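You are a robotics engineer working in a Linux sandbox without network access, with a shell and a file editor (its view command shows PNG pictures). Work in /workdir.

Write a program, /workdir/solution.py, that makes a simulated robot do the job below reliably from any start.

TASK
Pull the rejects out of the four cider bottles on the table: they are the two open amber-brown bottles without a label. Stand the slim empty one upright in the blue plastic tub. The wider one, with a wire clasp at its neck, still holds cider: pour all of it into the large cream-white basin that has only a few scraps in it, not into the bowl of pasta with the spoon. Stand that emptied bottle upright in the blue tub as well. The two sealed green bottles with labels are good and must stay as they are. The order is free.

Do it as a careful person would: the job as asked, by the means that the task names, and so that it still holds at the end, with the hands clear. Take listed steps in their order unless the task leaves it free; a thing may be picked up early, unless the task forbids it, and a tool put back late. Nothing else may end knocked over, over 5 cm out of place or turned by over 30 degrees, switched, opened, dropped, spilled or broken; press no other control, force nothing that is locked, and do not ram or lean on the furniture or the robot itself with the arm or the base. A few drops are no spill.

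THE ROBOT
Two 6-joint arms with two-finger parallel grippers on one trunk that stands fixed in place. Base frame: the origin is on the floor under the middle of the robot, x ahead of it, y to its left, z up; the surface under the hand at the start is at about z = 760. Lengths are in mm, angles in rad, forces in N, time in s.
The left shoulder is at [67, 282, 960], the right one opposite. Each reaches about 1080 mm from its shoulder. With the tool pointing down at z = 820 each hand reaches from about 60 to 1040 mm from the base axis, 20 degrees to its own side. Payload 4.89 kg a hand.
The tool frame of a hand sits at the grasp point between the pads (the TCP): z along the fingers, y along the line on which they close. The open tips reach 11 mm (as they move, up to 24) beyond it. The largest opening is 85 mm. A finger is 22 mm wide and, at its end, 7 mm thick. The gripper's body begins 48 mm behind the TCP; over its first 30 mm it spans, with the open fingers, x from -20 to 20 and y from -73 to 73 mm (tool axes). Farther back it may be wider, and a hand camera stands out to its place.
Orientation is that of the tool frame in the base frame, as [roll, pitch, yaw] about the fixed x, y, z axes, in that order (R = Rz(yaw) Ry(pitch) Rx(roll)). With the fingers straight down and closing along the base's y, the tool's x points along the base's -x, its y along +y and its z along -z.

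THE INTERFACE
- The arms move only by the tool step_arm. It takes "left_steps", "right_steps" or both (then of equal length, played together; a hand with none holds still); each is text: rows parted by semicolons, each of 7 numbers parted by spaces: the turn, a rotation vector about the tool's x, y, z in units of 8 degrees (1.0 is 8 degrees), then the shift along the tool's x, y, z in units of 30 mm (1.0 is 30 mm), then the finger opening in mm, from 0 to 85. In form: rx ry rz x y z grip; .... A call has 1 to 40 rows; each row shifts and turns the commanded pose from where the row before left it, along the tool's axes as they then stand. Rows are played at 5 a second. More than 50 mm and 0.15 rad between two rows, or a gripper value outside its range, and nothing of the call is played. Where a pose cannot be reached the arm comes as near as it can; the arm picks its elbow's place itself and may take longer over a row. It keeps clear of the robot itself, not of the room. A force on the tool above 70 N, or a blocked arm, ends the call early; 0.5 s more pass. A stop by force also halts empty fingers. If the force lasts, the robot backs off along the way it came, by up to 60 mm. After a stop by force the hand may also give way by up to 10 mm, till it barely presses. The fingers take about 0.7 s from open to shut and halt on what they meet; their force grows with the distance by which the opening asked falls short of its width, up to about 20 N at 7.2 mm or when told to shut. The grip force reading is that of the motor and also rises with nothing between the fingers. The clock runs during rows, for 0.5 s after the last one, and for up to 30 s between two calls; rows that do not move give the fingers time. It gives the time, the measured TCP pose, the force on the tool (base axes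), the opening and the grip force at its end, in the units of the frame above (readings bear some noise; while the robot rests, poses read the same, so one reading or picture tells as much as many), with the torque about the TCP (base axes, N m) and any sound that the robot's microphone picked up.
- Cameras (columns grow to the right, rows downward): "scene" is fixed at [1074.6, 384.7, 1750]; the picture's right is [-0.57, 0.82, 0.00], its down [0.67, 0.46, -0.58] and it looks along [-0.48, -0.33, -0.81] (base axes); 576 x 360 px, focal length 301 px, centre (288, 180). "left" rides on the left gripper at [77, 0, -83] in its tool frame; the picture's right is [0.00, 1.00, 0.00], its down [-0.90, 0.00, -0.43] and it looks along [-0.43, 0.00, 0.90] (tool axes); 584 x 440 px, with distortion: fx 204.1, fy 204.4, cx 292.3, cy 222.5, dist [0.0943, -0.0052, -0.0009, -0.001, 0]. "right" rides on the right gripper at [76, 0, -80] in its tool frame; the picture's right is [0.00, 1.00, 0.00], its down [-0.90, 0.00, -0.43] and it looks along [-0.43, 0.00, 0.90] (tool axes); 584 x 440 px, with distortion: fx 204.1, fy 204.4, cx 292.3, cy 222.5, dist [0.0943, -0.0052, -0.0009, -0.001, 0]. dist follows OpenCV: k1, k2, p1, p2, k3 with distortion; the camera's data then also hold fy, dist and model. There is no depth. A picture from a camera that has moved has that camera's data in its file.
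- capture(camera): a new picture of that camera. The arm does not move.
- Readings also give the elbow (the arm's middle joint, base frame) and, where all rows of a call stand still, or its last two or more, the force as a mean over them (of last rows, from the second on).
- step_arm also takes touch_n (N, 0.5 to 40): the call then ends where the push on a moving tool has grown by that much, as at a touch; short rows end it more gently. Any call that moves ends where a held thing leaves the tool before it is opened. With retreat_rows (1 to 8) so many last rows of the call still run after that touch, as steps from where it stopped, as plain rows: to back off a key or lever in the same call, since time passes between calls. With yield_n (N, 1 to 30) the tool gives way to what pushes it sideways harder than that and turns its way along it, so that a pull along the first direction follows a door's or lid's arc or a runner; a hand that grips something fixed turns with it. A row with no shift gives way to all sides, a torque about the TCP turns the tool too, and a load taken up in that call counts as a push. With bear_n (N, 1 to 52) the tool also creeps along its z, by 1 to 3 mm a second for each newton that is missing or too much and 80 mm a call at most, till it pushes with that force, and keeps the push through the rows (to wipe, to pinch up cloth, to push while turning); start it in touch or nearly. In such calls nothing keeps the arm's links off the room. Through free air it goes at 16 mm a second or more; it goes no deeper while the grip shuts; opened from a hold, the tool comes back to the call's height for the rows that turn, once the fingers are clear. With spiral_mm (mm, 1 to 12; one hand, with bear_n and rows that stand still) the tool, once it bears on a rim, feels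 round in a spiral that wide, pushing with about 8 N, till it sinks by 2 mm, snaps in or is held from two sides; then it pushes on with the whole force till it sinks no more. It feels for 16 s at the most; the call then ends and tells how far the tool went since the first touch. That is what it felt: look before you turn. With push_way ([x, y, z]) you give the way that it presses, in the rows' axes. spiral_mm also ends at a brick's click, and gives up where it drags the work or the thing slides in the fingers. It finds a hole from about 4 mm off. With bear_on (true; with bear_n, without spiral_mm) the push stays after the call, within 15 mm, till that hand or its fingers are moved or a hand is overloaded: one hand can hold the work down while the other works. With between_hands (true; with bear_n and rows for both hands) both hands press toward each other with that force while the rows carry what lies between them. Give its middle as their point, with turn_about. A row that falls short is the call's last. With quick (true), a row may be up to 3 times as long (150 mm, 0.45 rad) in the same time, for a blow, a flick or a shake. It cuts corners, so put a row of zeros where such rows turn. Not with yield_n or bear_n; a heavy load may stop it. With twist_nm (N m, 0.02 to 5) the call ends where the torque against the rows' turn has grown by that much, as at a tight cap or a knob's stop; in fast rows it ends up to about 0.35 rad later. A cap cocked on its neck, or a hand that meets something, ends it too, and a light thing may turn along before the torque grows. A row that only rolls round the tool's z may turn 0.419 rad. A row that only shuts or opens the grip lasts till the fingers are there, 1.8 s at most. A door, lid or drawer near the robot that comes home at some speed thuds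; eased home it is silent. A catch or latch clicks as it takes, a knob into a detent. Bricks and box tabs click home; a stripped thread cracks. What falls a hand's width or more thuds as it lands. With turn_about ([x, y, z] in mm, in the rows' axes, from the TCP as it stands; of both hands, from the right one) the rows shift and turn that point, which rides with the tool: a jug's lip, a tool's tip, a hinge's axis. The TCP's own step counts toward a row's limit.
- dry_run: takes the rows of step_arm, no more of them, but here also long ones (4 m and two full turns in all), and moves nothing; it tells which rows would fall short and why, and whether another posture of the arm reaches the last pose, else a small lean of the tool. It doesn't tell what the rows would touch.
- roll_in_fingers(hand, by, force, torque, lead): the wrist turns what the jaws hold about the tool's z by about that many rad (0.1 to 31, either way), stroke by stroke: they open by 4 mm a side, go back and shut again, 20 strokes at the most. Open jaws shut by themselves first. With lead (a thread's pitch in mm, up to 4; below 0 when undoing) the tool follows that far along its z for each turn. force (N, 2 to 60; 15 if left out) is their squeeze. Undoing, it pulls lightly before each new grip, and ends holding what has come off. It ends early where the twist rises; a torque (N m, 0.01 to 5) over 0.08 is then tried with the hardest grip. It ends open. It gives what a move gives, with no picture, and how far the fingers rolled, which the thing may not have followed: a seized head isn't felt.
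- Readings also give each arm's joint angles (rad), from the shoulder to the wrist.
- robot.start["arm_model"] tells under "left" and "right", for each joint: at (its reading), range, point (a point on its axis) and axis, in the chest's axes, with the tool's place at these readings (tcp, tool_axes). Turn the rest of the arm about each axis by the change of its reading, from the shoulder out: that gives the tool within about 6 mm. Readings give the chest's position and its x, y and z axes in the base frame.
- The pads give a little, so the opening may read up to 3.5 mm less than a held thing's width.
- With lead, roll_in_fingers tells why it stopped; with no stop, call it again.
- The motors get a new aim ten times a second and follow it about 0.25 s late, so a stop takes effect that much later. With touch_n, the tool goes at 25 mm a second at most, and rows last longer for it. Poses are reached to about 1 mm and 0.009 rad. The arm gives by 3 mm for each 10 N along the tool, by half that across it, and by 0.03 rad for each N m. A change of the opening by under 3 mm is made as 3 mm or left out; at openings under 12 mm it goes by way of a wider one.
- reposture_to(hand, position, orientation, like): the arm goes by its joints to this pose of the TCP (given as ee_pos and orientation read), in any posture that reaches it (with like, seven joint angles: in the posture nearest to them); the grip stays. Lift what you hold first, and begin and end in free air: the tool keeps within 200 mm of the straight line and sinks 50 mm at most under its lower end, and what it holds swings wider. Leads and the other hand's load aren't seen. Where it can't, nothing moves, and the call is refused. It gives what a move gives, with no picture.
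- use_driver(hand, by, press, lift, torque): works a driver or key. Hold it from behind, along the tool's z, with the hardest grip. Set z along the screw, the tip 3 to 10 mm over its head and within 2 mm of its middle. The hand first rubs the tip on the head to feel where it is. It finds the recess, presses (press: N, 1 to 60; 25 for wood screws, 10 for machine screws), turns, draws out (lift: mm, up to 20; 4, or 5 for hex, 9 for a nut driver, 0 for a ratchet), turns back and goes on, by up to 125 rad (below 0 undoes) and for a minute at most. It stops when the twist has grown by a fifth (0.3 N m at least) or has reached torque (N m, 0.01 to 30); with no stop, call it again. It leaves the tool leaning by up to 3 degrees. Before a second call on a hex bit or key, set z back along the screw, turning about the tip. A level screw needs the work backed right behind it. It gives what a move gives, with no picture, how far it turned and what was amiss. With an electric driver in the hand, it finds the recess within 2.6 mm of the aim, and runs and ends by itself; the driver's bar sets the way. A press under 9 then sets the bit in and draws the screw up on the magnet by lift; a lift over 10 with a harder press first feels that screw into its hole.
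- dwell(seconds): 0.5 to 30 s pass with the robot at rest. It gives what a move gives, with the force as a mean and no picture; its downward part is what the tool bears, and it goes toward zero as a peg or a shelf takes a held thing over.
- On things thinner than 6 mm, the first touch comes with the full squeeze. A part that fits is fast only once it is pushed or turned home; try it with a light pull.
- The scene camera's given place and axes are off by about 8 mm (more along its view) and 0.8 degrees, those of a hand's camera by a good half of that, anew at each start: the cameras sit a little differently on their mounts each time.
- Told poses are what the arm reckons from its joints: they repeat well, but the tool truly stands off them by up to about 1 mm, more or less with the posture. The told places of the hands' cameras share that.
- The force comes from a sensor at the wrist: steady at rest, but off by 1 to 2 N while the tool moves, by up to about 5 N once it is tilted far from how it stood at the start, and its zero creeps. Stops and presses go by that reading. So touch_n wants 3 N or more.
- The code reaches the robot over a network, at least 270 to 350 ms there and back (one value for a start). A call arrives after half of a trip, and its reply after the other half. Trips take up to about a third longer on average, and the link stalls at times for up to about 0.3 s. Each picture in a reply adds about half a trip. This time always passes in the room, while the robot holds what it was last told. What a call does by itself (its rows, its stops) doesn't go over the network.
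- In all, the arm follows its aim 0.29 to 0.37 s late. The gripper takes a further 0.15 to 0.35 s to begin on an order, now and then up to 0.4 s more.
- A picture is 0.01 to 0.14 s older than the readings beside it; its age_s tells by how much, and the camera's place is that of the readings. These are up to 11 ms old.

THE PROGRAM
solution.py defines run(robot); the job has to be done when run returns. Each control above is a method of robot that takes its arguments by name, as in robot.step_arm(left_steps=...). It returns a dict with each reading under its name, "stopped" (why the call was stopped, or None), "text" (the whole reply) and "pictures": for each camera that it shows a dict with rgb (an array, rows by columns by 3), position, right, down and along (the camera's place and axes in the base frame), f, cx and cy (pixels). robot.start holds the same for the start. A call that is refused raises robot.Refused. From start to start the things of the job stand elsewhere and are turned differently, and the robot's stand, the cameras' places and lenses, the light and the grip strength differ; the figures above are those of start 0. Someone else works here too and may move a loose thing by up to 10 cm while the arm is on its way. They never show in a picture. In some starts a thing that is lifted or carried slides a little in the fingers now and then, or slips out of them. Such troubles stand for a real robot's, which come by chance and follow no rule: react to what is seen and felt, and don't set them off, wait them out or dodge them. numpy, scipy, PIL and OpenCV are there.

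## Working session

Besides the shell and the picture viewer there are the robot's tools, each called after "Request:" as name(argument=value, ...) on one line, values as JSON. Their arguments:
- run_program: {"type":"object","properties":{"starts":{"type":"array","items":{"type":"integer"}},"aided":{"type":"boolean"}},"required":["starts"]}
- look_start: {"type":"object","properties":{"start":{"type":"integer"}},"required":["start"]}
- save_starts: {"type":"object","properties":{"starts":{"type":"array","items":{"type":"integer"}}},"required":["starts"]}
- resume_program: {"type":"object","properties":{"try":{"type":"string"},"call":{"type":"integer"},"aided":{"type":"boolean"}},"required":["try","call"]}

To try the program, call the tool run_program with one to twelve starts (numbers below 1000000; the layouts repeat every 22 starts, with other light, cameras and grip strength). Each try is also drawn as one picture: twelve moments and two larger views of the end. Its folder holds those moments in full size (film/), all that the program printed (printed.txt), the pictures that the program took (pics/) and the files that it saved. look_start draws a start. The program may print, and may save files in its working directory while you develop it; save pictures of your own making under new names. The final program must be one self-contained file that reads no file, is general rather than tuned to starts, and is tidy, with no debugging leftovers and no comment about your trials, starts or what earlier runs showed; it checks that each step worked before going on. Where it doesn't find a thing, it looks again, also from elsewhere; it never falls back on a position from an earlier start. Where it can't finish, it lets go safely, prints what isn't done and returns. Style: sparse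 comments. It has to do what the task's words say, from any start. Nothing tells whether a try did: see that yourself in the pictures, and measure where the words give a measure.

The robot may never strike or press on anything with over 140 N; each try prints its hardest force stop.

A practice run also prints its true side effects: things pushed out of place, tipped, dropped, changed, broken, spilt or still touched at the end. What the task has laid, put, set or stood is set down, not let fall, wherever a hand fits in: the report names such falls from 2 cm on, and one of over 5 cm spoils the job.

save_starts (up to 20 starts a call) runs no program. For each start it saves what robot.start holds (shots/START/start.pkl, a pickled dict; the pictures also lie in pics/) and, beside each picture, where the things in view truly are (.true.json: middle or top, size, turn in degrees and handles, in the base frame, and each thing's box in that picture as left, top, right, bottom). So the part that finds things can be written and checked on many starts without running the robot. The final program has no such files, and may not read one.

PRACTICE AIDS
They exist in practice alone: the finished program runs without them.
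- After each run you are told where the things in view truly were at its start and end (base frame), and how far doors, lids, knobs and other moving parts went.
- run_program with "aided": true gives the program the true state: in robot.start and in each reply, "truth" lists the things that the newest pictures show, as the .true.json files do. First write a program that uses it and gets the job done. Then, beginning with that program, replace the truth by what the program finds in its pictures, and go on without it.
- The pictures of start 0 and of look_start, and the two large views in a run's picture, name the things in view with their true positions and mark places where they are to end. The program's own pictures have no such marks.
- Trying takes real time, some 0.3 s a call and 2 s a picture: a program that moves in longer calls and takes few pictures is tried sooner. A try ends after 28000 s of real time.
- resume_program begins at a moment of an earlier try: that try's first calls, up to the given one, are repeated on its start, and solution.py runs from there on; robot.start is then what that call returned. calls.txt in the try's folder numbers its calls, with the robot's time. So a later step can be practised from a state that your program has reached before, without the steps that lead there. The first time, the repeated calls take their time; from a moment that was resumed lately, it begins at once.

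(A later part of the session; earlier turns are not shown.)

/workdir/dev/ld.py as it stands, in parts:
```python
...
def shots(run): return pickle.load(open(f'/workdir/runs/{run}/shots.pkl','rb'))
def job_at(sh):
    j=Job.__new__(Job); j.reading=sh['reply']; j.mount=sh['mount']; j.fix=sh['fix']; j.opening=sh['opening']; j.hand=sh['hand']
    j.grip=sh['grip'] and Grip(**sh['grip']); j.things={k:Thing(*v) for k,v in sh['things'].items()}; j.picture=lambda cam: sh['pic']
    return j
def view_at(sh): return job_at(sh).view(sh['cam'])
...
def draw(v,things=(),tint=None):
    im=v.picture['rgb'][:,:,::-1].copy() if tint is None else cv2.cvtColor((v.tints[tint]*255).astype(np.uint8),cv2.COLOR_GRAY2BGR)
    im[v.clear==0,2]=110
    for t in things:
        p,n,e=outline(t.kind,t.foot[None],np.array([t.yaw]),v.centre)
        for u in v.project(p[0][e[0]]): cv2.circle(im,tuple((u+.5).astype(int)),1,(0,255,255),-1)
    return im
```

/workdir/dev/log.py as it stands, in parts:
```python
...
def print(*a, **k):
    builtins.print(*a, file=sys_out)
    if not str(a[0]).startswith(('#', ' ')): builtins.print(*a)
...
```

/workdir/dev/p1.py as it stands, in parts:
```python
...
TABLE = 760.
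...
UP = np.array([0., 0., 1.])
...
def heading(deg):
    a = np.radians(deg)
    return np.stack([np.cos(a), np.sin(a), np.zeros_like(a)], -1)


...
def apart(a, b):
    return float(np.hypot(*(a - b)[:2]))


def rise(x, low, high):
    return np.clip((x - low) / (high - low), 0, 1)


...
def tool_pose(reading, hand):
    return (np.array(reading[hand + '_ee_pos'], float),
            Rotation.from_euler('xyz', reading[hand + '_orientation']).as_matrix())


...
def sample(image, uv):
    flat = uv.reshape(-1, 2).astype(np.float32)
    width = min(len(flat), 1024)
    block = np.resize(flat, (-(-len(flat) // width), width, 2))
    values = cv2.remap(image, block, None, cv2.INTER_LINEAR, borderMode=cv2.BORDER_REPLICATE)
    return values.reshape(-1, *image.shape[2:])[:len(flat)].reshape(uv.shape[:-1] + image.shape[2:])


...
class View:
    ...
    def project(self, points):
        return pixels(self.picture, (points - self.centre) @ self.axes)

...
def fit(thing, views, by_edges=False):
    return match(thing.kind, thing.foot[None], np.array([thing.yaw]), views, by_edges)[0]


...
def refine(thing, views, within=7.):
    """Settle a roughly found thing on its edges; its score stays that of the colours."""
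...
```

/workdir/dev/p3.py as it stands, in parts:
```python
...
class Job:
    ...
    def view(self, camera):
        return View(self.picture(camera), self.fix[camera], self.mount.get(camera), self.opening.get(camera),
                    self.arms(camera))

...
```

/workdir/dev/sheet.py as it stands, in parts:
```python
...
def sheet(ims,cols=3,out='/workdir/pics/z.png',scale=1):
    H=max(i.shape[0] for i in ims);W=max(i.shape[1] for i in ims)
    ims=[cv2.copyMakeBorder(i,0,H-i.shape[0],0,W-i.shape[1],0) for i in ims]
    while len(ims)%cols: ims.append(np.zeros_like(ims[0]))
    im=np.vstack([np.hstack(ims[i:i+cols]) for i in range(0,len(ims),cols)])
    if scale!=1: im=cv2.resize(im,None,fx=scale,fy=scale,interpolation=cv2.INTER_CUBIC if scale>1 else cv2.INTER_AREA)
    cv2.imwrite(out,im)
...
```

```bash
cd /workdir; cat dev/p3.py; cat dev/log.py; cat dev/ld.py
```

```text
# ---------------------------------------------------------------- the job

class Trouble(Exception):
    """A step did not go as planned."""


class Moved(Trouble):
    """Something no longer stands where the step expected it."""


class Job:
    """One arm works with its wrist above the tool while the other watches from the side."""

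    def __init__(self, robot):
        self.robot = robot
        self.reading = robot.start
        self.mount = {hand: told_mount(robot.start, hand) for hand in SIDE}
        self.fix = {}
        self.opening = {hand: OPEN for hand in SIDE}
        self.hand = None
        self.grip = None
        self.things = {}
        self.poured = 0.
        self.emptied = False

    # ---- moving

    def pose(self, hand=None):
        return tool_pose(self.reading, hand or self.hand)

    def balls(self, hand):
        return self.grip.balls() if self.grip and hand == self.hand else hand_balls(self.opening[hand])

    def check_hold(self):
        if not self.grip:
            return
        kind, width = self.grip.kind, self.reading[self.hand + '_grip_width']
        if 'left the tool' in (self.reading['stopped'] or '') or abs(width - GRIPS[kind]['width']) > 8:
            self.grip = None
            self.things[kind] = Thing(kind, np.r_[self.pose()[0][:2], TABLE])
            raise Trouble(f'the {kind} bottle is not in the fingers')

    def play(self, path, hand=None, **options):
        """Play the poses as rows. True if a touch that was asked for ended them."""
        hand = hand or self.hand
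        for first in range(0, len(path), 40):
            (p, R), rows = self.pose(hand), []
            for next_p, next_R in path[first:first + 40]:
                spin = Rotation.from_matrix(R.T @ next_R).as_rotvec(degrees=True) / 8
                rows.append(' '.join(f'{v:.4f}' for v in (*spin, *(R.T @ (next_p - p) / 30), self.opening[hand])))
                p, R = next_p, next_R
            self.reading = self.robot.step_arm(**{hand + '_steps': '; '.join(rows)}, **options)
            self.check_hold()
            if self.reading['stopped']:
                if 'touch_n' in options:
                    return True
                raise Trouble(self.reading['stopped'])
            if np.linalg.norm(self.pose(hand)[0] - p) > 12:
                raise Trouble(f'the {hand} arm fell short')
        return False

    def go(self, *poses, step=36., **options):
        return self.play(line(self.pose(), *poses, step=step), **options)

    def travel(self, goal):
        idle = OTHER[self.hand]
        obstacles = without(self.things, self.grip and self.grip.kind) + [placed_at(self.balls(idle), self.pose(idle))]
        path = route(self.hand, self.pose(), goal, self.balls(self.hand), obstacles, 28 if self.grip else 38)
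        if path is None:
            raise Trouble('there is no free way for the arm')
        self.play(path)

    def set_fingers(self, opening):
        self.opening[self.hand] = opening
        self.play([self.pose()] * 2)

    def reposture(self, hand, pose, like):
        angles = Rotation.from_matrix(pose[1]).as_euler('xyz')
        self.reading = self.robot.reposture_to(hand=hand, position=pose[0].tolist(), orientation=angles.tolist(),
                                               like=[float(q) for q in like])
        if np.linalg.norm(self.pose(hand)[0] - pose[0]) > 12:
            raise Trouble(f'the {hand} arm did not change its posture')

    def work_with(self, hand):
        if hand == self.hand:
            return
        if self.hand:
            self.travel(working_pose(self.hand, *READY))
            self.reposture(self.hand, watching_pose(self.hand, *POST), self.robot.start[self.hand + '_joint angles'])
        self.hand = None
        p, R = working_pose(hand, *READY)
        self.reposture(hand, (p, R), posture(hand, p[None], R[None])[0][0])
        self.hand = hand

    def weigh(self, seconds=.6):
        self.reading = self.robot.dwell(seconds=seconds)
        self.check_hold()
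        return -self.reading[self.hand + '_ft_force'][2]

    # ---- looking

    def picture(self, camera):
        return self.robot.capture(camera=camera)['pictures'][camera]

    def arms(self, camera):
        """Balls around the parts of the robot that may stand in this camera's view."""
        return [whole_arm(hand, self.pose(hand), self.balls(hand)) if hand == self.hand
                else placed_at(self.balls(hand), self.pose(hand)) for hand in SIDE if hand != camera]

    def view(self, camera):
        return View(self.picture(camera), self.fix[camera], self.mount.get(camera), self.opening.get(camera),
                    self.arms(camera))

    def all_views(self):
        return [self.view(camera) for camera in ('scene', OTHER[self.hand], self.hand)[:2 if self.grip else 3]]

    def first_look(self):
        """Calibrate the cameras and find everything."""
        pictures = {hand: [self.robot.start['pictures'][hand]] for hand in SIDE}
        for pose in (watching_pose('right', 680, 220, 1260, 0, 35), watching_pose('right', *POST)):
            self.play(line(self.pose('right'), pose), 'right')
            pictures['right'].append(self.picture('right'))
        self.work_with('left')
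        pictures['left'].append(self.picture('left'))
        self.go(working_pose('left', *LOOKOUTS[0]))
        pictures['left'].append(self.picture('left'))
        self.fix = {hand: calibrate_mount(self.mount[hand], pictures[hand]) for hand in SIDE}
        views = [View(picture, self.fix[hand], self.mount[hand]) for hand in SIDE for picture in pictures[hand]]
        self.things = find_all(views)
        for lookout in LOOKOUTS[1:]:
            if any(thing.score < SURE[thing.kind] for thing in self.things.values()):
                self.travel(working_pose('left', *lookout))
                views.append(self.view('left'))
                self.things = find_all(views)
        self.fix['scene'] = calibrate_scene(self.picture('scene'), list(self.things.values()), self.arms('scene'))

    def neighbours(self, name):
        """The standing bottles that this thing cannot be taken for."""
        others = without(self.things, name, self.grip and self.grip.kind)
        return [other for other in others if other.kind in BOTTLES and self.things[name].kind in BOTTLES]

    def follow(self, views):
        """Update whatever has been moved since it was last seen, and name it."""
        moved = []
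        for name, thing in list(self.things.items()):
            if name == 'spoon' or self.grip and name == self.grip.kind:
                continue
            now = find(thing.kind, views, thing.foot, 130, self.neighbours(name))
            differs = apart(now.foot, thing.foot) > 12 or abs((now.yaw - thing.yaw + 90) % 180 - 90) > 8
            if differs and now.score > max(SURE[now.kind], fit(thing, views) + .12):
                self.things[name] = now
                moved.append(name)
        if 'pasta' in moved:
            self.things['spoon'] = find_spoon(self.things['pasta'], views)
        return moved

    def check_places(self):
        moved = self.follow(self.all_views())
        if moved:
            raise Moved(', '.join(moved))

    def look_for(self, kind):
        """Find a bottle again, from more places until there is no doubt."""
        self.follow(self.all_views())
        views = []
        for lookout in (READY, *LOOKOUTS):
            self.travel(working_pose(self.hand, *lookout))
            views += [self.view(self.hand)] if views else self.all_views()
            self.follow(views)
            for middle, half in ((self.things[kind].foot, 130), (TABLE_MIDDLE, TABLE_HALF)):
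                found = find(kind, views, middle, half, self.neighbours(kind))
                if found.score > SURE[kind]:
                    self.things[kind] = found
                    return
        raise Trouble(f'the {kind} bottle is not seen standing anywhere')

    # ---- handling

    def pick(self, kind):
        _, grip = plan_grip(kind, self.things, self.hand, to_pour=not self.emptied)
        if grip is None:
            raise Trouble(f'there is no room to take the {kind} bottle')
        self.work_with(grip.hand)
        self.opening[self.hand] = grip.opening
        self.travel(grip.approach(self.things[kind].foot)[0])
        self.check_places()
        self.close_in(grip)
        self.set_fingers(0.)
        self.grip = grip
        self.check_hold()
        self.go(raised(self.pose(), LIFT), step=12)

    def close_in(self, grip):
        """Approach by sight, then lower the open fingers around the bottle by feel."""
        kind, views = grip.kind, []
        for stage in (1, 2):
            self.go(grip.approach(self.things[kind].foot)[stage], step=25)
            views.append(self.view(self.hand))
            seen = refine(self.things[kind], views, 12. / stage)
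            if not is_there(seen, views[-1]):
                raise Trouble(f'the {kind} bottle is not in front of the hand')
            self.things[kind] = seen
        foot = self.things[kind].foot
        for _ in range(4):
            self.go((np.r_[foot[:2], self.pose()[0][2] + 6], grip.pose(foot)[1]), step=8)
            twist = np.array(self.reading[self.hand + '_ft_torque'])
            if not self.go(grip.pose(foot), step=5, touch_n=4):
                return
            side = np.sign((self.reading[self.hand + '_ft_torque'] - twist) @ heading(grip.yaw))
            foot = foot + 2.5 * side * heading(grip.yaw + 90)
            self.go(raised(self.pose(), 12), step=8)
        raise Trouble(f'the fingers keep landing on the {kind} bottle')

    def tilt(self, way, goal, step):
        axis = self.pose()[1] @ aim(0., self.grip.pitch).T @ UP
        now = np.degrees(np.arccos(axis[2].clip(-1, 1)))
        tilts = np.linspace(now, goal, int(abs(goal - now) / step) + 2)[1:]
        self.play(pour_path(self.grip, *way, tilts))

    def pour(self, way):
        self.travel(pour_path(self.grip, *way, [0])[0])
        self.check_places()
        before = self.weigh()
        try:
            self.tilt(way, 45, 3)
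            self.check_places()
            self.tilt(way, FULL_TILT, 1.2)
            weights = [self.weigh(2.)]
            while len(weights) < 3 or weights[-2] - weights[-1] > .12 and len(weights) < 15:
                weights.append(self.weigh(1.5))
        finally:
            if self.grip:
                self.tilt(way, 0, 4)
                self.poured += before - self.weigh()
        if self.poured < .25:
            raise Trouble('the bottle has not become lighter')
        self.emptied = True

    def choose_spots(self):
        """Both ends of the tub, or for the wide bottle the one that leaves most room to bring in the slim one."""
        spots = tub_spots(self.things['tub'])
        if self.grip.kind == 'slim' or in_tub(self.things, 'slim'):
            return spots
        return [max(spots, key=lambda spot: 2 * plan_stand(self.grip, self.things, [spot])[0]
                    + plan_grip('slim', {**self.things, 'wide': Thing('wide', spot)}, self.hand)[0])]

    def stand(self, spots):
        gap, grip, spot = plan_stand(self.grip, self.things, spots)
        if gap < 0:
            raise Trouble(f'there is no room to stand the {grip.kind} bottle')
        down = grip.pose(spot)
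        self.travel(raised(down, 140))
        self.check_places()
        heights = np.r_[np.arange(130, 40, -10), np.arange(40, -26, -2.5)]
        touched = self.play([raised(down, height) for height in heights], touch_n=4)
        if not touched or self.pose()[0][2] > down[0][2] + 50:
            self.go(raised(down, 140), step=20)
            raise Trouble(f'the {grip.kind} bottle did not meet the floor where expected')
        self.things[grip.kind] = Thing(grip.kind, spot)
        self.grip = None
        self.set_fingers(grip.opening)
        self.go(raised(self.pose(), 35), step=6)
        self.go(raised(down, 160), step=25)

    # ---- the whole of it

    def left_to_do(self):
        steps = [('pour the cider into the basin', self.emptied),
                 ('stand the wide bottle in the tub', in_tub(self.things, 'wide') and not self.grip),
                 ('stand the slim bottle in the tub', in_tub(self.things, 'slim') and not self.grip)]
        return [step for step, done in steps if not done]

    def next_bottle(self):
        return 'slim' if self.emptied and in_tub(self.things, 'wide') else 'wide'

    def next_step(self):
        if not self.grip:
            self.pick(self.next_bottle())
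        if not self.emptied:
            gap, way = plan_pour(self.grip, self.things)
            # A basin beyond this arm's reach is left to the other one, which takes the bottle from the tub.
            if gap >= 0:
                self.pour((self.things['basin'], *way))
        self.stand(self.choose_spots())

    def recover(self, kind):
        """Open the fingers, take them up off the bottle, and find it again."""
        self.set_fingers(GRIPS[kind]['opening'])
        self.go(raised(self.pose(), max(GRIPS[kind]['clear'] - self.pose()[0][2], 0)), step=12)
        self.look_for(kind)

    def work(self):
        self.first_look()
        for _ in range(14):
            kind = self.grip.kind if self.grip else self.next_bottle()
            try:
                if self.left_to_do():
                    self.next_step()
                if not self.left_to_do():
                    self.travel(working_pose(self.hand, *READY))
                    self.check_places()
                    return
            except Moved as change:
                print('Found elsewhere:', change)
            except Trouble as trouble:
                print('Trying again:', trouble)
                if not self.grip:
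                    self.recover(kind)


def run(robot):
    job = Job(robot)
    try:
        job.work()
    except (Trouble, robot.Refused) as trouble:
        print('Giving up:', trouble)
    left = job.left_to_do()
    print('Not done: ' + '; '.join(left) if left else 'Done.')


# ---- dev logging
import pickle, time, traceback, inspect
_run = run
import builtins
sys_out = open('log.txt', 'w')
def print(*a, **k):
    builtins.print(*a, file=sys_out)
    if not str(a[0]).startswith(('#', ' ')): builtins.print(*a)
SHORT = {'table cider bottle': 'wide', 'empty bottle': 'slim', 'cider bottle': 'green', 'pomace basin': 'basin', 'washing up bowl': 'tub'}
class Spy:
    def __init__(self, robot):
        self.r = robot; self.start = robot.start; self.Refused = robot.Refused; self.shots = []; self.last = robot.start; self.job = None; self.n = 0; self.seen = {}
    def __getattr__(self, name):
        def call(**kw):
            r = getattr(self.r, name)(**kw); self.n += 1
            who = '<'.join([f.function for f in inspect.stack()[1:6] if f.function not in ('play', 'go', 'picture', 'view', 'work', 'run', 'next_step', '<listcomp>')][:2])
            j = self.job; h = j.hand or 'right'
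            if name == 'capture':
                cam = kw['camera']
                self.shots.append(dict(tag=f'{self.n} {who}', cam=cam, pic=r['pictures'][cam], reply={k: v for k, v in self.last.items() if k != 'pictures'}, truth=r.get('truth'),
                    things={k: (t.kind, t.foot, t.yaw, t.score) for k, t in j.things.items()}, fix=dict(j.fix), mount=j.mount, opening=dict(j.opening), hand=j.hand, grip=j.grip and dict(j.grip.__dict__)))
                print(f'#{self.n} shot {len(self.shots) - 1} {cam} {who}')
            else:
                self.last = r
                print(f"#{self.n} t={r['time']:.1f} {name[:5]} {who} {h[0]} p={r[h + '_ee_pos']} F={r[h + '_ft_force']} T={r[h + '_ft_torque']} w={r[h + '_grip_width']} {r[h + '_finger_force']}", (r['stopped'] or '')[:75], [l for l in r['text'].splitlines() if 'sound' in l or 'heard' in l] or '')
            for t in r.get('truth') or []:
                k = SHORT.get(t['name'])
                if k and k != 'green':
                    c = np.array(t['centre'])
                    if j.grip and j.grip.kind == k:
                        p, R = tool_pose(self.last, h); ax = aim(0., j.grip.pitch).T @ UP
                        d = R.T @ (c - p) - (SHAPES[k][-1, 0] / 2 - j.grip.height) * ax
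                        s = f"held off {(d / 3).round() * 3 + 0} tilt off {round((t['tilt'] - np.degrees(np.arccos((R @ ax)[2].clip(-1,1)))) / 2) * 2}"
                    else: s = f"{t['centre']} yaw {t['yaw']} tilt {t['tilt']}"
                    if self.seen.get(k) != s: print('      TRUE', k, s)
                    self.seen[k] = s
            return r
        return call
def _wrap(name, show):
    f = getattr(Job, name)
    def g(self, *a, **k):
        try: return f(self, *a, **k)
        finally: show(self, *a)
    g.__name__ = name
    setattr(Job, name, g)
def _things(self, *a): print('   things', ' '.join(f'{k}({t.foot[0]:.0f},{t.foot[1]:.0f}' + (f',{t.yaw:.0f}d' if t.yaw else '') + f' {t.score:.2f})' for k, t in self.things.items()))
_wrap('first_look', _things); _wrap('look_for', _things)
_f = Job.follow
def follow(self, views):
    m = _f(self, views); print('   fits', ' '.join(f'{k[:2]} {fit(t, views):.2f}' for k, t in self.things.items()))
    if m: _things(self)
    return m
Job.follow = follow
_it = is_there
def is_there(b, v):
    uv = v.project(b.foot + np.outer(np.linspace(110, 225, 24), UP)); seen = sample(v.clear, uv)
    print('   there', b.foot.round(1), 'core %.2f edges %.2f' % ((seen * sample(v.tints['amber'], uv)).sum() / (seen.sum() + 1e-6), fit(b, [v], True))); return _it(b, v)
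_wrap('close_in', lambda self, g: print('   grip', g, self.things[g.kind].foot.round(1)))
_wrap('pour', lambda self, w: print('   poured', round(self.poured, 2), w[1:]))
_init = Job.__init__
def _init2(self, robot): _init(self, robot); robot.job = self
Job.__init__ = _init2
def run(robot):
    spy = Spy(robot); t = time.time()
    try: _run(spy)
    except Exception: traceback.print_exc(file=__import__('sys').stdout)
    finally: pickle.dump(spy.shots, open('shots.pkl', 'wb'))
    print('real %.0f' % (time.time() - t))
    sys_out.flush()
import pickle
def shots(run): return pickle.load(open(f'/workdir/runs/{run}/shots.pkl','rb'))
def job_at(sh):
    j=Job.__new__(Job); j.reading=sh['reply']; j.mount=sh['mount']; j.fix=sh['fix']; j.opening=sh['opening']; j.hand=sh['hand']
    j.grip=sh['grip'] and Grip(**sh['grip']); j.things={k:Thing(*v) for k,v in sh['things'].items()}; j.picture=lambda cam: sh['pic']
    return j
def view_at(sh): return job_at(sh).view(sh['cam'])
SHORT = {'table cider bottle': 'wide', 'empty bottle': 'slim', 'cider bottle': 'green', 'pomace basin': 'basin', 'washing up bowl': 'tub'}
def true_at(sh): return {SHORT[t['name']]:np.array(t['centre']) for t in sh['truth'] or [] if t['name'] in SHORT}
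def draw(v,things=(),tint=None):
    im=v.picture['rgb'][:,:,::-1].copy() if tint is None else cv2.cvtColor((v.tints[tint]*255).astype(np.uint8),cv2.COLOR_GRAY2BGR)
    im[v.clear==0,2]=110
    for t in things:
        p,n,e=outline(t.kind,t.foot[None],np.array([t.yaw]),v.centre)
        for u in v.project(p[0][e[0]]): cv2.circle(im,tuple((u+.5).astype(int)),1,(0,255,255),-1)
    return im
```

Request:
run_program(starts=[12,13,6], aided=true)

```text
start 12: the program ran to its end; ended at 385 s after 247 calls; force stops 0; side effects: none; picture: runs/010_start12/film.png
truly, at the start (base frame, mm): empty bottle middle [912.0, -38.0, 879.0], turned 175.0 degrees; washing up bowl middle [676.0, -15.0, 807.0], turned -4.0 degrees; table cider bottle middle [994.0, 238.0, 885.0], turned -90.0 degrees; pomace basin middle [678.0, -411.0, 811.0], turned 11.0 degrees; cider bottle middle [936.0, 77.0, 908.0], turned -28.0 degrees; cider bottle middle [932.0, -163.0, 908.0], turned -179.0 degrees; table fork middle [641.0, 287.0, 768.0], turned -85.0 degrees; check place mat middle [686.0, 83.0, 762.0], its own corners [[539.0, 312.0, 762.0], [543.0, -130.0, 762.0], [829.0, -135.0, 763.0], [826.0, 301.0, 762.0]], 100% lying open
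truly, at the end (base frame, mm): empty bottle middle [912.0, -38.0, 879.0], turned 175.0 degrees; washing up bowl middle [676.0, -15.0, 807.0], turned -4.0 degrees; table cider bottle middle [994.0, 238.0, 885.0], turned -90.0 degrees; pomace basin middle [678.0, -411.0, 811.0], turned 11.0 degrees; cider bottle middle [936.0, 77.0, 908.0], turned -28.0 degrees; cider bottle middle [932.0, -163.0, 908.0], turned -179.0 degrees
truly, parts that move: table cider bottle wire bail turns from 0 (shut) to 105 (open) degrees: 0 at the start, 0 to 0 on the way, 0 at the end
Trying again: the wide bottle is not in front of the hand
Trying again: the wide bottle is not in front of the hand
Trying again: the wide bottle is not in front of the hand
Trying again: the wide bottle is not in front of the hand
Trying again: the wide bottle is not in front of the hand
Trying again: the wide bottle is not in front of the hand
Trying again: the wide bottle is not in front of the hand
Trying again: the wide bottle is not in front of the hand
Trying again: the wide bottle is not in front of the hand
Trying again: the wide bottle is not in front of the hand
Trying again: the wide bottle is not in front of the hand
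Trying again: the wide bottle is not in front of the hand
Trying again: the wide bottle is not in front of the hand
Trying again: the wide bottle is not in front of the hand
Not done: pour the cider into the basin; stand the wide bottle in the tub; stand the slim bottle in the tub
real 1041

start 13: the program ran to its end; ended at 194 s after 66 calls; force stops 0; side effects: none; picture: runs/010_start13/film.png
truly, at the start (base frame, mm): empty bottle middle [879.0, -1.0, 879.0], turned -174.0 degrees; washing up bowl middle [648.0, 79.0, 807.0], turned -78.0 degrees; table cider bottle middle [1106.0, 463.0, 885.0], turned -162.0 degrees; pomace basin middle [659.0, -246.0, 811.0], turned 5.0 degrees; cider bottle middle [928.0, 108.0, 908.0], turned -10.0 degrees; cider bottle middle [900.0, -120.0, 908.0], turned -171.0 degrees; table fork middle [641.0, 338.0, 768.0], turned -85.0 degrees; check place mat middle [686.0, 133.0, 761.0], its own corners [[539.0, 363.0, 762.0], [541.0, -79.0, 762.0], [827.0, -89.0, 763.0], [825.0, 353.0, 762.0]], 100% lying open
truly, at the end (base frame, mm): empty bottle middle [639.0, 127.0, 885.0], turned -162.0 degrees; washing up bowl middle [651.0, 75.0, 807.0], turned -78.0 degrees; table cider bottle middle [659.0, 27.0, 891.0], turned 163.0 degrees; pomace basin middle [659.0, -246.0, 811.0], turned 5.0 degrees; cider bottle middle [928.0, 108.0, 908.0], turned -10.0 degrees; cider bottle middle [900.0, -120.0, 908.0], turned -171.0 degrees; table cider bottle wire bail middle [659.0, 27.0, 1019.0], turned to 0.0 degrees (shut 0.0, open 105.0)
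truly, parts that move: table cider bottle wire bail turns from 0 (shut) to 105 (open) degrees: 0 at the start, 0 to 0.1 on the way, 0 at the end
Done.
real 741

start 6: the program ran to its end; ended at 186 s after 66 calls; force stops 0; side effects: none; picture: runs/010_start6/film.png
truly, at the start (base frame, mm): empty bottle middle [853.0, -177.0, 879.0], turned -98.0 degrees; washing up bowl middle [616.0, 81.0, 807.0], turned -10.0 degrees; table cider bottle middle [944.0, 238.0, 885.0], turned -90.0 degrees; pomace basin middle [626.0, -338.0, 811.0], turned 12.0 degrees; cider bottle middle [890.0, 60.0, 908.0], turned 133.0 degrees; cider bottle middle [951.0, -155.0, 908.0], turned 168.0 degrees
truly, at the end (base frame, mm): empty bottle middle [566.0, 88.0, 885.0], turned -100.0 degrees; washing up bowl middle [619.0, 80.0, 807.0], turned -10.0 degrees; table cider bottle middle [666.0, 71.0, 891.0], turned -120.0 degrees; pomace basin middle [626.0, -338.0, 811.0], turned 12.0 degrees; cider bottle middle [890.0, 60.0, 908.0], turned 133.0 degrees; cider bottle middle [951.0, -155.0, 908.0], turned 168.0 degrees; table cider bottle wire bail middle [667.0, 71.0, 1019.0], turned to 0.0 degrees (shut 0.0, open 105.0)
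truly, parts that move: table cider bottle wire bail turns from 0 (shut) to 105 (open) degrees: 0 at the start, 0 to 0 on the way, 0 at the end
Done.
real 742
```

```bash
cd /workdir; head -60 runs/010_start12/log.txt | cut -c1-220; echo; grep -h "there" runs/010_start13/log.txt runs/010_start6/log.txt
```

```text
#1 t=2.5 step_ first_look<g r p=[679.7, -219.6, 1260.3] F=[1.0, 0.0, -0.5] T=[-0.05, 0.03, 0.06] w=85.2 0.1  
      TRUE slim [912.0, -38.0, 879.0] yaw 175.0 tilt 0
      TRUE tub [676.0, -15.0, 807.0] yaw -4.0 tilt 0
      TRUE wide [994.0, 238.0, 885.0] yaw -90.0 tilt 0
      TRUE basin [678.0, -411.0, 811.0] yaw 11.0 tilt 0
#2 shot 0 right first_look<g
#3 t=7.2 step_ first_look<g r p=[519.2, -640.3, 1278.4] F=[-0.9, 0.1, -0.8] T=[0.05, -0.18, -0.06] w=85.2 0.0  
#4 shot 1 right first_look<g
#5 t=12.3 repos reposture<work_with r p=[519.4, -640.2, 1278.3] F=[-1.4, 0.3, -0.2] T=[-0.01, -0.23, -0.09] w=85.2 0.0  
#6 shot 2 left first_look<g
#7 t=15.8 step_ first_look<g l p=[609.6, 0.4, 1199.5] F=[-2.8, 0.9, 0.0] T=[-0.09, -0.22, -0.09] w=85.2 0.1  
#8 shot 3 left first_look<g
#9 shot 4 scene first_look<g
   things basin(675,-409 0.76) pasta(922,405 0.56) tub(674,-14,-5d 0.87) spoon(898,401,280d 0.57) green 1(934,77 0.45) green 2(929,-161 0.40) slim(912,-37 0.73) wide(992,235 0.61)
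#10 t=36.4 step_ travel<pick l p=[853.3, 247.2, 1103.0] F=[-3.6, 1.2, 0.4] T=[-0.06, -0.09, -0.14] w=85.2 0.1  
#11 shot 5 scene all_views<check_places
#12 shot 6 right all_views<check_places
#13 shot 7 left all_views<check_places
   fits ba 0.79 pa 0.28 tu 0.59 sp 0.28 gr 0.41 gr 0.47 sl 0.82 wi 0.36
#14 t=40.8 step_ close_in<g l p=[906.4, 241.9, 994.0] F=[-3.5, 1.2, 0.0] T=[-0.08, -0.12, -0.15] w=85.2 0.0  
#15 shot 8 left close_in<g
   there [996.1 236.2 760. ] core 0.95 edges 0.54
#16 t=43.3 step_ close_in<g l p=[996.2, 236.6, 973.7] F=[-3.6, 1.1, 0.0] T=[-0.07, -0.13, -0.13] w=85.2 0.0  
#17 shot 9 left close_in<g
   there [994.5 235.9 760. ] core 0.26 edges 0.47
   grip Grip(hand='left', kind='wide', yaw=np.float64(-5.247286716860382), pitch=20.0, height=134.0) [996.1 236.2 760. ]
Trying again: the wide bottle is not in front of the hand
#18 t=45.2 step_ set_fingers<recover l p=[996.2, 236.7, 973.9] F=[-3.3, 1.1, 0.0] T=[-0.06, -0.12, -0.13] w=85.2 0.1  
#19 t=46.4 step_ recover l p=[996.7, 236.6, 979.6] F=[-3.6, 1.1, -0.2] T=[-0.07, -0.15, -0.14] w=85.2 0.1  
#20 shot 10 scene all_views<look_for
#21 shot 11 right all_views<look_for
#22 shot 12 left all_views<look_for
   fits ba 0.81 pa 0.22 tu 0.59 sp 0.09 gr 0.39 gr 0.50 sl 0.80 wi 0.45
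#23 t=53.4 step_ travel<look_for l p=[558.4, 279.4, 1248.6] F=[-2.3, 0.9, -0.2] T=[-0.12, -0.23, -0.12] w=85.2 0.0  
#24 shot 13 scene all_views<look_for
#25 shot 14 right all_views<look_for
#26 shot 15 left all_views<look_for
   fits ba 0.77 pa 0.40 tu 0.68 sp 0.29 gr 0.41 gr 0.45 sl 0.77 wi 0.43
   things basin(675,-409 0.76) pasta(922,405 0.56) tub(674,-14,-5d 0.87) spoon(898,401,280d 0.57) green 1(934,77 0.45) green 2(929,-161 0.40) slim(912,-37 0.73) wide(993,238 0.44)
#27 t=60.2 step_ travel<pick l p=[853.3, 236.5, 1103.9] F=[-3.9, 1.1, 0.4] T=[-0.07, -0.1, -0.18] w=85.2 0.1  
#28 shot 16 scene all_views<check_places
#29 shot 17 right all_views<check_places
#30 shot 18 left all_views<check_places
   fits ba 0.77 pa 0.30 tu 0.59 sp 0.27 gr 0.42 gr 0.49 sl 0.81 wi 0.39
#31 t=64.4 step_ close_in<g l p=[909.1, 237.4, 994.2] F=[-3.4, 1.2, 0.2] T=[-0.06, -0.08, -0.21] w=85.2 0.2  
#32 shot 19 left close_in<g
   there [996.7 236.9 760. ] core 0.95 edges 0.56
#33 t=66.9 step_ close_in<g l p=[996.6, 236.7, 974.2] F=[-4.0, 1.0, 0.1] T=[-0.07, -0.14, -0.18] w=85.2 0.1  
#34 shot 20 left close_in<g
   there [997.  236.7 760. ] core 0.17 edges 0.40
   grip Grip(hand='left', kind='wide', yaw=np.float64(0.9869682927469494), pitch=20.0, height=134.0) [996.7 236.9 760. ]
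Trying again: the wide bottle is not in front of the hand
#35 t=68.8 step_ set_fingers<recover l p=[996.5, 236.6, 974.2] F=[-4.2, 1.3, 0.0] T=[-0.1, -0.16, -0.23] w=85.2 0.1  
#36 t=70.0 step_ recover l p=[996.7, 236.4, 980.3] F=[-3.9, 1.3, -0.1] T=[-0.08, -0.16, -0.23] w=85.2 0.1  
#37 shot 21 scene all_views<look_for
#38 shot 22 right all_views<look_for
#39 shot 23 left all_views<look_for
   fits ba 0.81 pa 0.22 tu 0.59 sp 0.06 gr 0.39 gr 0.50 sl 0.79 wi 0.41
#40 t=77.0 step_ travel<look_for l p=[560.6, 280.6, 1251.0] F=[-2.6, 0.8, 0.0] T=[-0.08, -0.22, -0.12] w=85.2 0.0  
#41 shot 24 scene all_views<look_for

   there [1108.3  463.2  760. ] core 0.96 edges 0.59
   there [1108.1  463.4  760. ] core 0.94 edges 0.51
   there [879.2  -2.1 760. ] core 1.00 edges 0.63
   there [879.3  -2.  760. ] core 0.42 edges 0.49
   there [942.6 236.6 760. ] core 0.96 edges 0.56
   there [942.4 236.6 760. ] core 0.53 edges 0.49
   there [ 853.7 -177.5  760. ] core 0.98 edges 0.55
   there [ 853.2 -177.8  760. ] core 0.69 edges 0.37
```

```bash
cd /workdir; cat dev/t1.py; cat dev/sheet.py; cut -c1-200 runs/010_start6/log.txt | sed -n 18,120p
```

```text
exec(open('p1.py').read()+open('p2.py').read()+open('p3.py').read()+open('ld.py').read())
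from sheet import sheet
S=shots('009_start1'); V=[view_at(S[i]) for i in (23,24,25)]; j=job_at(S[25])
for k in ('wide','slim'):
    t=find(k,V,j.things[k].foot,130,j.neighbours(k)); print(k,t.foot,t.score,[round(fit(t,[v]),2) for v in V],true_at(S[25])[k])
sheet([draw(v,j.things.values()) for v in V]+[draw(v,[],'amber') for v in V],3)
import sys,pickle,cv2,numpy as np
def sheet(ims,cols=3,out='/workdir/pics/z.png',scale=1):
    H=max(i.shape[0] for i in ims);W=max(i.shape[1] for i in ims)
    ims=[cv2.copyMakeBorder(i,0,H-i.shape[0],0,W-i.shape[1],0) for i in ims]
    while len(ims)%cols: ims.append(np.zeros_like(ims[0]))
    im=np.vstack([np.hstack(ims[i:i+cols]) for i in range(0,len(ims),cols)])
    if scale!=1: im=cv2.resize(im,None,fx=scale,fy=scale,interpolation=cv2.INTER_CUBIC if scale>1 else cv2.INTER_AREA)
    cv2.imwrite(out,im)
if __name__=='__main__':
    S=pickle.load(open(f'/workdir/runs/{sys.argv[1]}/shots.pkl','rb'))
    idx=[int(a) for a in sys.argv[2:]] or range(len(S))
    ims=[]
    for i in idx:
        im=S[i]['pic']['rgb'][:,:,::-1].copy(); cv2.putText(im,f"{i} {S[i]['cam']} {S[i]['tag']}",(5,20),0,0.6,(0,255,255),2); ims.append(im)
    sheet(ims)
#13 shot 7 left all_views<check_places
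   fits ba 0.70 pa 0.32 tu 0.72 sp 0.42 gr 0.37 gr 0.39 sl 0.56 wi 0.44
#14 t=41.3 step_ close_in<g l p=[856.3, 236.4, 994.1] F=[1.0, 1.7, 0.4] T=[-0.16, 0.05, -0.22] w=85.3 0.1  
#15 shot 8 left close_in<g
   there [942.6 236.6 760. ] core 0.96 edges 0.56
#16 t=43.9 step_ close_in<g l p=[942.1, 236.7, 974.1] F=[1.3, 1.6, 0.9] T=[-0.15, 0.13, -0.24] w=85.3 0.0  
#17 shot 9 left close_in<g
   there [942.4 236.6 760. ] core 0.53 edges 0.49
#18 t=45.7 step_ close_in<g l p=[942.3, 236.9, 979.9] F=[1.6, 2.0, 0.7] T=[-0.16, 0.13, -0.28] w=85.3 0.0  
#19 t=50.9 step_ close_in<g l p=[943.2, 237.0, 894.0] F=[1.8, 1.8, 1.4] T=[-0.14, 0.21, -0.24] w=85.3 0.0  
   grip Grip(hand='left', kind='wide', yaw=np.float64(0.2039915567798456), pitch=20.0, height=134.0) [942.4 236.6 760. ]
#20 t=53.2 step_ set_fingers<pick l p=[943.0, 237.3, 894.1] F=[3.1, 3.7, 1.8] T=[-0.1, 0.16, -0.23] w=79.6 23.1  
      TRUE wide [943.0, 237.0, 885.0] yaw -90.0 tilt 0
#21 t=56.4 step_ pick l p=[943.5, 236.7, 993.5] F=[1.7, 2.0, -6.4] T=[-0.18, 0.11, -0.28] w=79.6 23.6  
      TRUE wide held off [-6.  0.  3.] tilt off 0
#22 t=65.9 step_ travel<pour l p=[534.2, -294.4, 1055.2] F=[0.9, 3.0, -4.7] T=[0.06, 0.17, -0.38] w=79.6 23.6  
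#23 t=67.4 step_ travel<pour l p=[508.5, -334.3, 1038.8] F=[1.3, 1.7, -4.9] T=[0.14, 0.18, -0.33] w=79.6 23.9  
#24 shot 10 scene all_views<check_places
      TRUE wide held off [-6.  0.  0.] tilt off 0
#25 shot 11 right all_views<check_places
   fits ba 0.70 pa 0.43 tu 0.75 sp 0.30 gr 0.36 gr 0.35 sl 0.54 wi 0.01
#26 t=70.4 dwell weigh<pour l p=[508.4, -334.3, 1039.2] F=[2.0, 1.8, -4.9] T=[0.12, 0.19, -0.39] w=79.6 23.4  
      TRUE wide held off [-6.  0.  3.] tilt off 0
#27 t=74.6 step_ tilt<pour l p=[513.2, -419.0, 1005.0] F=[1.3, 2.1, -4.1] T=[0.48, -0.13, -0.31] w=79.6 23.5  
#28 shot 12 scene all_views<check_places
#29 shot 13 right all_views<check_places
   fits ba 0.74 pa 0.43 tu 0.71 sp 0.29 gr 0.37 gr 0.37 sl 0.57 wi 0.03
#30 t=85.3 step_ tilt<pour l p=[485.6, -437.9, 959.4] F=[1.4, 2.0, -4.1] T=[0.61, -0.26, -0.33] w=79.6 23.2  
#31 t=94.3 step_ tilt<pour l p=[518.0, -413.2, 1008.0] F=[1.8, 2.0, -2.1] T=[0.52, -0.12, -0.39] w=79.6 23.9  
#32 t=97.2 dwell weigh<pour l p=[517.9, -413.3, 1007.8] F=[1.5, 2.0, -2.0] T=[0.54, -0.11, -0.35] w=79.6 23.4  
#33 t=99.5 dwell weigh<pour l p=[517.9, -413.3, 1007.8] F=[1.2, 1.8, -2.1] T=[0.52, -0.1, -0.29] w=79.6 23.7  
#34 t=101.9 dwell weigh<pour l p=[517.9, -413.3, 1007.8] F=[1.5, 1.8, -2.0] T=[0.52, -0.11, -0.35] w=79.6 23.4  
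#35 t=110.0 step_ tilt<pour l p=[509.0, -333.0, 1038.8] F=[1.5, 2.4, -2.6] T=[0.11, 0.15, -0.39] w=79.6 23.4  
#36 t=111.5 dwell weigh<pour l p=[509.1, -333.3, 1039.0] F=[1.7, 2.2, -2.9] T=[0.11, 0.15, -0.39] w=79.6 23.4  
   poured 2.0 (np.float64(-53.36218940049721), 1, 0)
#37 t=118.7 step_ travel<stand l p=[659.6, 71.7, 1039.6] F=[1.6, 1.7, -3.2] T=[-0.02, 0.19, -0.32] w=79.6 23.8  
#38 shot 14 scene all_views<check_places
#39 shot 15 right all_views<check_places
   fits ba 0.67 pa 0.45 tu 0.69 sp 0.30 gr 0.36 gr 0.37 sl 0.55 wi 0.03
#40 t=128.7 step_ stand l p=[662.6, 71.2, 906.9] F=[1.8, 2.2, -2.1] T=[-0.07, 0.22, -0.39] w=79.6 24.1 stopped in row 26 (left hand): the force on the tool changed by as much as  
      TRUE tub [615.0, 81.0, 807.0] yaw -10.0 tilt 0
      TRUE wide held off [-6.  0.  0.] tilt off 0
#41 t=130.5 step_ set_fingers<stand l p=[662.7, 71.2, 907.0] F=[1.6, 2.2, 1.5] T=[-0.05, 0.16, -0.38] w=85.3 0.1  
      TRUE tub [616.0, 81.0, 807.0] yaw -10.0 tilt 0
      TRUE wide [663.0, 72.0, 891.0] yaw -120.0 tilt 0
#42 t=132.9 step_ stand l p=[662.2, 71.5, 942.5] F=[1.4, 2.3, 1.2] T=[-0.07, 0.12, -0.41] w=85.3 0.0  
#43 t=135.1 step_ stand l p=[660.7, 71.4, 1059.9] F=[1.7, 2.3, 1.3] T=[-0.07, 0.15, -0.41] w=85.3 0.0  
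#44 t=139.0 step_ travel<pick l p=[737.5, -93.1, 1170.3] F=[1.5, 2.7, 1.8] T=[0.04, 0.14, -0.47] w=56.4 0.1  
#45 shot 16 scene all_views<check_places
#46 shot 17 right all_views<check_places
#47 shot 18 left all_views<check_places
   fits ba 0.68 pa 0.41 tu 0.66 sp 0.33 gr 0.37 gr 0.33 sl 0.62 wi 0.61
#48 t=143.7 step_ close_in<g l p=[782.1, -124.4, 1061.7] F=[1.7, 1.8, 1.9] T=[0.08, 0.17, -0.37] w=56.4 0.1  
#49 shot 19 left close_in<g
   there [ 853.7 -177.5  760. ] core 0.98 edges 0.55
#50 t=146.3 step_ close_in<g l p=[853.9, -177.0, 1040.5] F=[1.7, 2.8, 2.0] T=[0.05, 0.19, -0.5] w=56.4 0.1  
#51 shot 20 left close_in<g
   there [ 853.2 -177.8  760. ] core 0.69 edges 0.37
#52 t=148.1 step_ close_in<g l p=[853.6, -177.8, 1046.6] F=[2.5, 2.1, 1.8] T=[0.06, 0.18, -0.49] w=56.4 0.1  
#53 t=153.3 step_ close_in<g l p=[853.3, -177.8, 961.3] F=[2.1, 2.6, 2.5] T=[0.1, 0.25, -0.48] w=56.4 0.2  
   grip Grip(hand='left', kind='slim', yaw=np.float64(-37.04827449520707), pitch=10.0, height=201.0) [ 853.2 -177.8  760. ]
#54 t=155.8 step_ set_fingers<pick l p=[853.4, -177.7, 961.4] F=[2.0, 2.6, 2.3] T=[0.07, 0.22, -0.44] w=28.6 23.5  
#55 t=159.0 step_ pick l p=[852.8, -177.9, 1060.6] F=[1.6, 2.5, -0.9] T=[0.04, 0.15, -0.46] w=27.5 21.7  
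      TRUE slim held off [0. 0. 0.] tilt off 0
#56 t=164.4 step_ travel<stand l p=[564.9, 89.9, 1108.1] F=[2.3, 2.1, -0.7] T=[0.05, 0.17, -0.43] w=25.2 23.2  
      TRUE slim held off [-3.  0.  0.] tilt off 0
#57 shot 21 scene all_views<check_places
#58 shot 22 right all_views<check_places
   fits ba 0.65 pa 0.41 tu 0.66 sp 0.30 gr 0.36 gr 0.36 sl 0.00 wi 0.59
#59 t=173.9 step_ stand l p=[565.1, 89.2, 976.2] F=[1.8, 1.9, 1.6] T=[0.08, 0.14, -0.36] w=24.5 20.7 stopped in row 25 (left hand): the force on the tool changed by as much as  
      TRUE slim held off [-9.  0.  0.] tilt off 0
      TRUE tub [619.0, 80.0, 807.0] yaw -10.0 tilt 0
      TRUE wide [666.0, 71.0, 891.0] yaw -120.0 tilt 0
#60 t=175.9 step_ set_fingers<stand l p=[565.1, 89.2, 976.2] F=[1.3, 2.1, 2.0] T=[0.05, 0.16, -0.37] w=56.1 0.1  
      TRUE slim [566.0, 88.0, 885.0] yaw -100.0 tilt 0
#61 t=178.3 step_ stand l p=[564.6, 89.1, 1010.6] F=[1.4, 2.4, 1.7] T=[0.04, 0.15, -0.43] w=56.1 0.0  
#62 t=180.4 step_ stand l p=[564.5, 88.9, 1128.0] F=[1.7, 2.0, 1.6] T=[0.03, 0.14, -0.41] w=56.1 0.1  
#63 t=183.7 step_ travel l p=[560.5, 279.7, 1250.4] F=[1.3, 1.6, 0.8] T=[-0.23, 0.16, -0.17] w=56.1 0.1  
#64 shot 23 scene all_views<check_places
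#65 shot 24 right all_views<check_places
#66 shot 25 left all_views<check_places
   fits ba 0.64 pa 0.56 tu 0.67 sp 0.48 gr 0.38 gr 0.38 sl 0.65 wi 0.49
Done.
real 742
```

```bash
cd /workdir/dev; cat > t2.py <<'E'
exec(open('p1.py').read()+open('p2.py').read()+open('p3.py').read()+open('ld.py').read())
from sheet import sheet
ims=[]
for run,idx in (('010_start12',(8,9)),('010_start6',(19,20))):
    S=shots(run)
    for i in idx:
        v=view_at(S[i]); j=job_at(S[i]); k='wide' if '12' in run else 'slim'
        ims.append(draw(v,[j.things[k]])); ims.append(draw(v,[],'amber'))
sheet(ims,4,scale=.85)
E
python3 t2.py
```

```text
(no output)
```

View /workdir/pics/z.png

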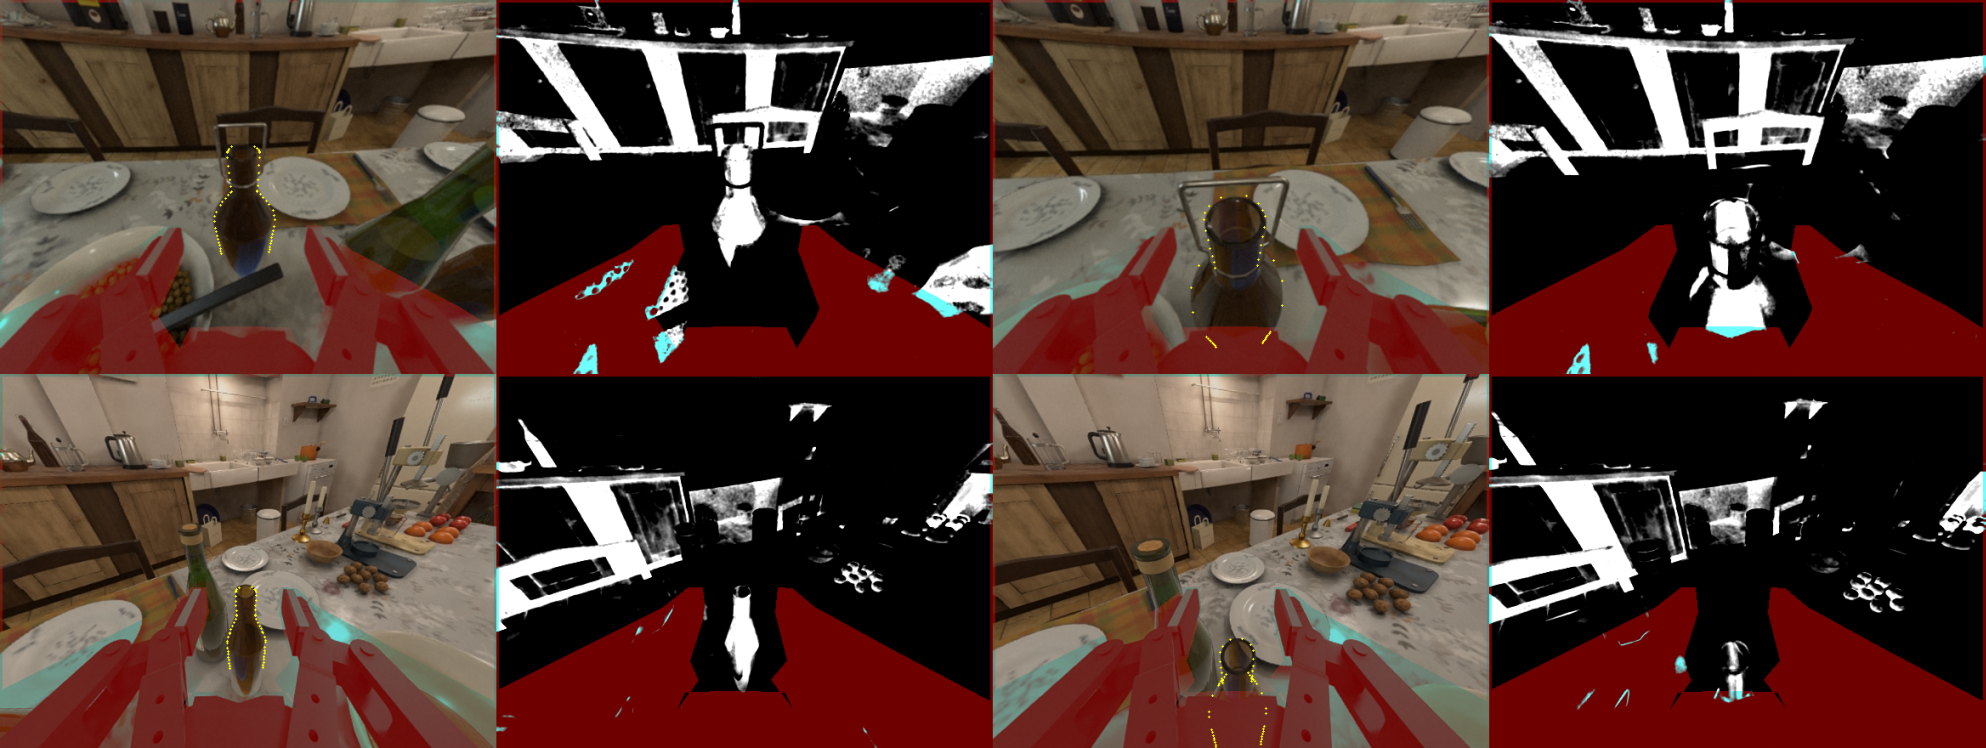

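```bash
cd /workdir/dev; cat > t2.py <<'E'
exec(open('p1.py').read()+open('p2.py').read()+open('p3.py').read()+open('ld.py').read())
def dark(view):
    uv = view.project(np.array(list(product(range(520, 1300, 15), range(-700, 800, 15), [TABLE]))))
    cloth = sample(view.image, uv)[sample(view.clear, uv) > .99]
    cloth = cloth[cloth[:, 2] >= np.percentile(cloth[:, 2], 45)]
    return rise((view.image-np.median(cloth,0))[...,1],-.4,-.7).astype(np.float32)
def core(b,v,d):
    uv = v.project(b.foot + np.outer(np.linspace(110, 225, 24), UP)); seen = sample(v.clear, uv)
    return (seen*sample(d,uv)).sum()/(seen.sum()+1e-6)
for run in ('010_start12','010_start6','010_start13','009_start1','009_start12','009_start13'):
    S=shots(run); idx=[i for i,s in enumerate(S) if 'close_in' in s['tag']][:4]
    for i in idx:
        v=view_at(S[i]); j=job_at(S[i]); p=tool_pose(S[i]['reply'],S[i]['hand'])[0]
        k='wide' if S[i]['opening'][S[i]['hand']]>80 else 'slim'
        d=dark(v); stage=1 if apart(p,j.things[k].foot)>40 else 2
        t=refine(j.things[k],[v],12./stage); 
        neg=[]
        for r in (25,45,80):
            o=[]
            for a in range(0,360,30):
                n=refine(replace(t,foot=t.foot+r*heading(float(a))),[v],12./stage); o.append((fit(n,[v],True),core(n,v,d)))
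            o=np.array(o); ok=(o[:,0]>.3)&(o[:,1]>.6)
            neg.append(f'r{r}: e{o[:,0].max():.2f} pass {ok.sum()}')
        print(run,i,k,stage,'edge %.2f dark %.2f'%(fit(t,[v],True),core(t,v,d)),neg)
E
python3 t2.py
```

```text
010_start12 8 wide 1 edge 0.54 dark 1.00 ['r25: e0.54 pass 10', 'r45: e0.44 pass 6', 'r80: e0.38 pass 2']
010_start12 9 wide 2 edge 0.47 dark 1.00 ['r25: e0.41 pass 7', 'r45: e0.39 pass 3', 'r80: e0.40 pass 1']
010_start12 19 wide 1 edge 0.56 dark 0.98 ['r25: e0.56 pass 11', 'r45: e0.46 pass 5', 'r80: e0.36 pass 1']
010_start12 20 wide 2 edge 0.48 dark 1.00 ['r25: e0.42 pass 6', 'r45: e0.35 pass 3', 'r80: e0.41 pass 1']
010_start6 8 wide 1 edge 0.56 dark 0.96 ['r25: e0.56 pass 12', 'r45: e0.48 pass 4', 'r80: e0.49 pass 2']
010_start6 9 wide 2 edge 0.49 dark 1.00 ['r25: e0.45 pass 9', 'r45: e0.40 pass 3', 'r80: e0.45 pass 1']
010_start6 19 slim 1 edge 0.55 dark 1.00 ['r25: e0.55 pass 10', 'r45: e0.43 pass 7', 'r80: e0.49 pass 1']
010_start6 20 slim 2 edge 0.39 dark 1.00 ['r25: e0.41 pass 3', 'r45: e0.34 pass 0', 'r80: e0.29 pass 0']
010_start13 8 wide 1 edge 0.59 dark 0.98 ['r25: e0.59 pass 12', 'r45: e0.41 pass 7', 'r80: e0.45 pass 3']
010_start13 9 wide 2 edge 0.52 dark 1.00 ['r25: e0.39 pass 5', 'r45: e0.35 pass 1', 'r80: e0.36 pass 1']
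010_start13 19 slim 1 edge 0.63 dark 1.00 ['r25: e0.63 pass 9', 'r45: e0.45 pass 4', 'r80: e0.47 pass 2']
010_start13 20 slim 2 edge 0.49 dark 1.00 ['r25: e0.42 pass 0', 'r45: e0.36 pass 0', 'r80: e0.37 pass 0']
009_start1 8 wide 1 edge 0.59 dark 1.00 ['r25: e0.59 pass 12', 'r45: e0.44 pass 6', 'r80: e0.43 pass 2']
009_start1 9 wide 2 edge 0.46 dark 1.00 ['r25: e0.38 pass 7', 'r45: e0.36 pass 3', 'r80: e0.41 pass 1']
009_start1 19 slim 1 edge 0.61 dark 1.00 ['r25: e0.61 pass 8', 'r45: e0.47 pass 6', 'r80: e0.52 pass 3']
009_start1 20 slim 2 edge 0.41 dark 1.00 ['r25: e0.36 pass 4', 'r45: e0.40 pass 2', 'r80: e0.46 pass 1']
009_start12 8 wide 1 edge 0.54 dark 1.00 ['r25: e0.53 pass 11', 'r45: e0.44 pass 4', 'r80: e0.43 pass 1']
009_start12 9 wide 2 edge 0.45 dark 1.00 ['r25: e0.39 pass 6', 'r45: e0.39 pass 4', 'r80: e0.41 pass 1']
009_start13 8 wide 1 edge 0.58 dark 0.98 ['r25: e0.58 pass 12', 'r45: e0.40 pass 7', 'r80: e0.45 pass 3']
009_start13 9 wide 2 edge 0.52 dark 1.00 ['r25: e0.36 pass 6', 'r45: e0.37 pass 1', 'r80: e0.37 pass 2']
009_start13 13 wide 1 edge 0.58 dark 0.98 ['r25: e0.58 pass 12', 'r45: e0.41 pass 6', 'r80: e0.43 pass 3']
009_start13 14 wide 2 edge 0.54 dark 0.99 ['r25: e0.38 pass 6', 'r45: e0.32 pass 1', 'r80: e0.36 pass 1']
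```

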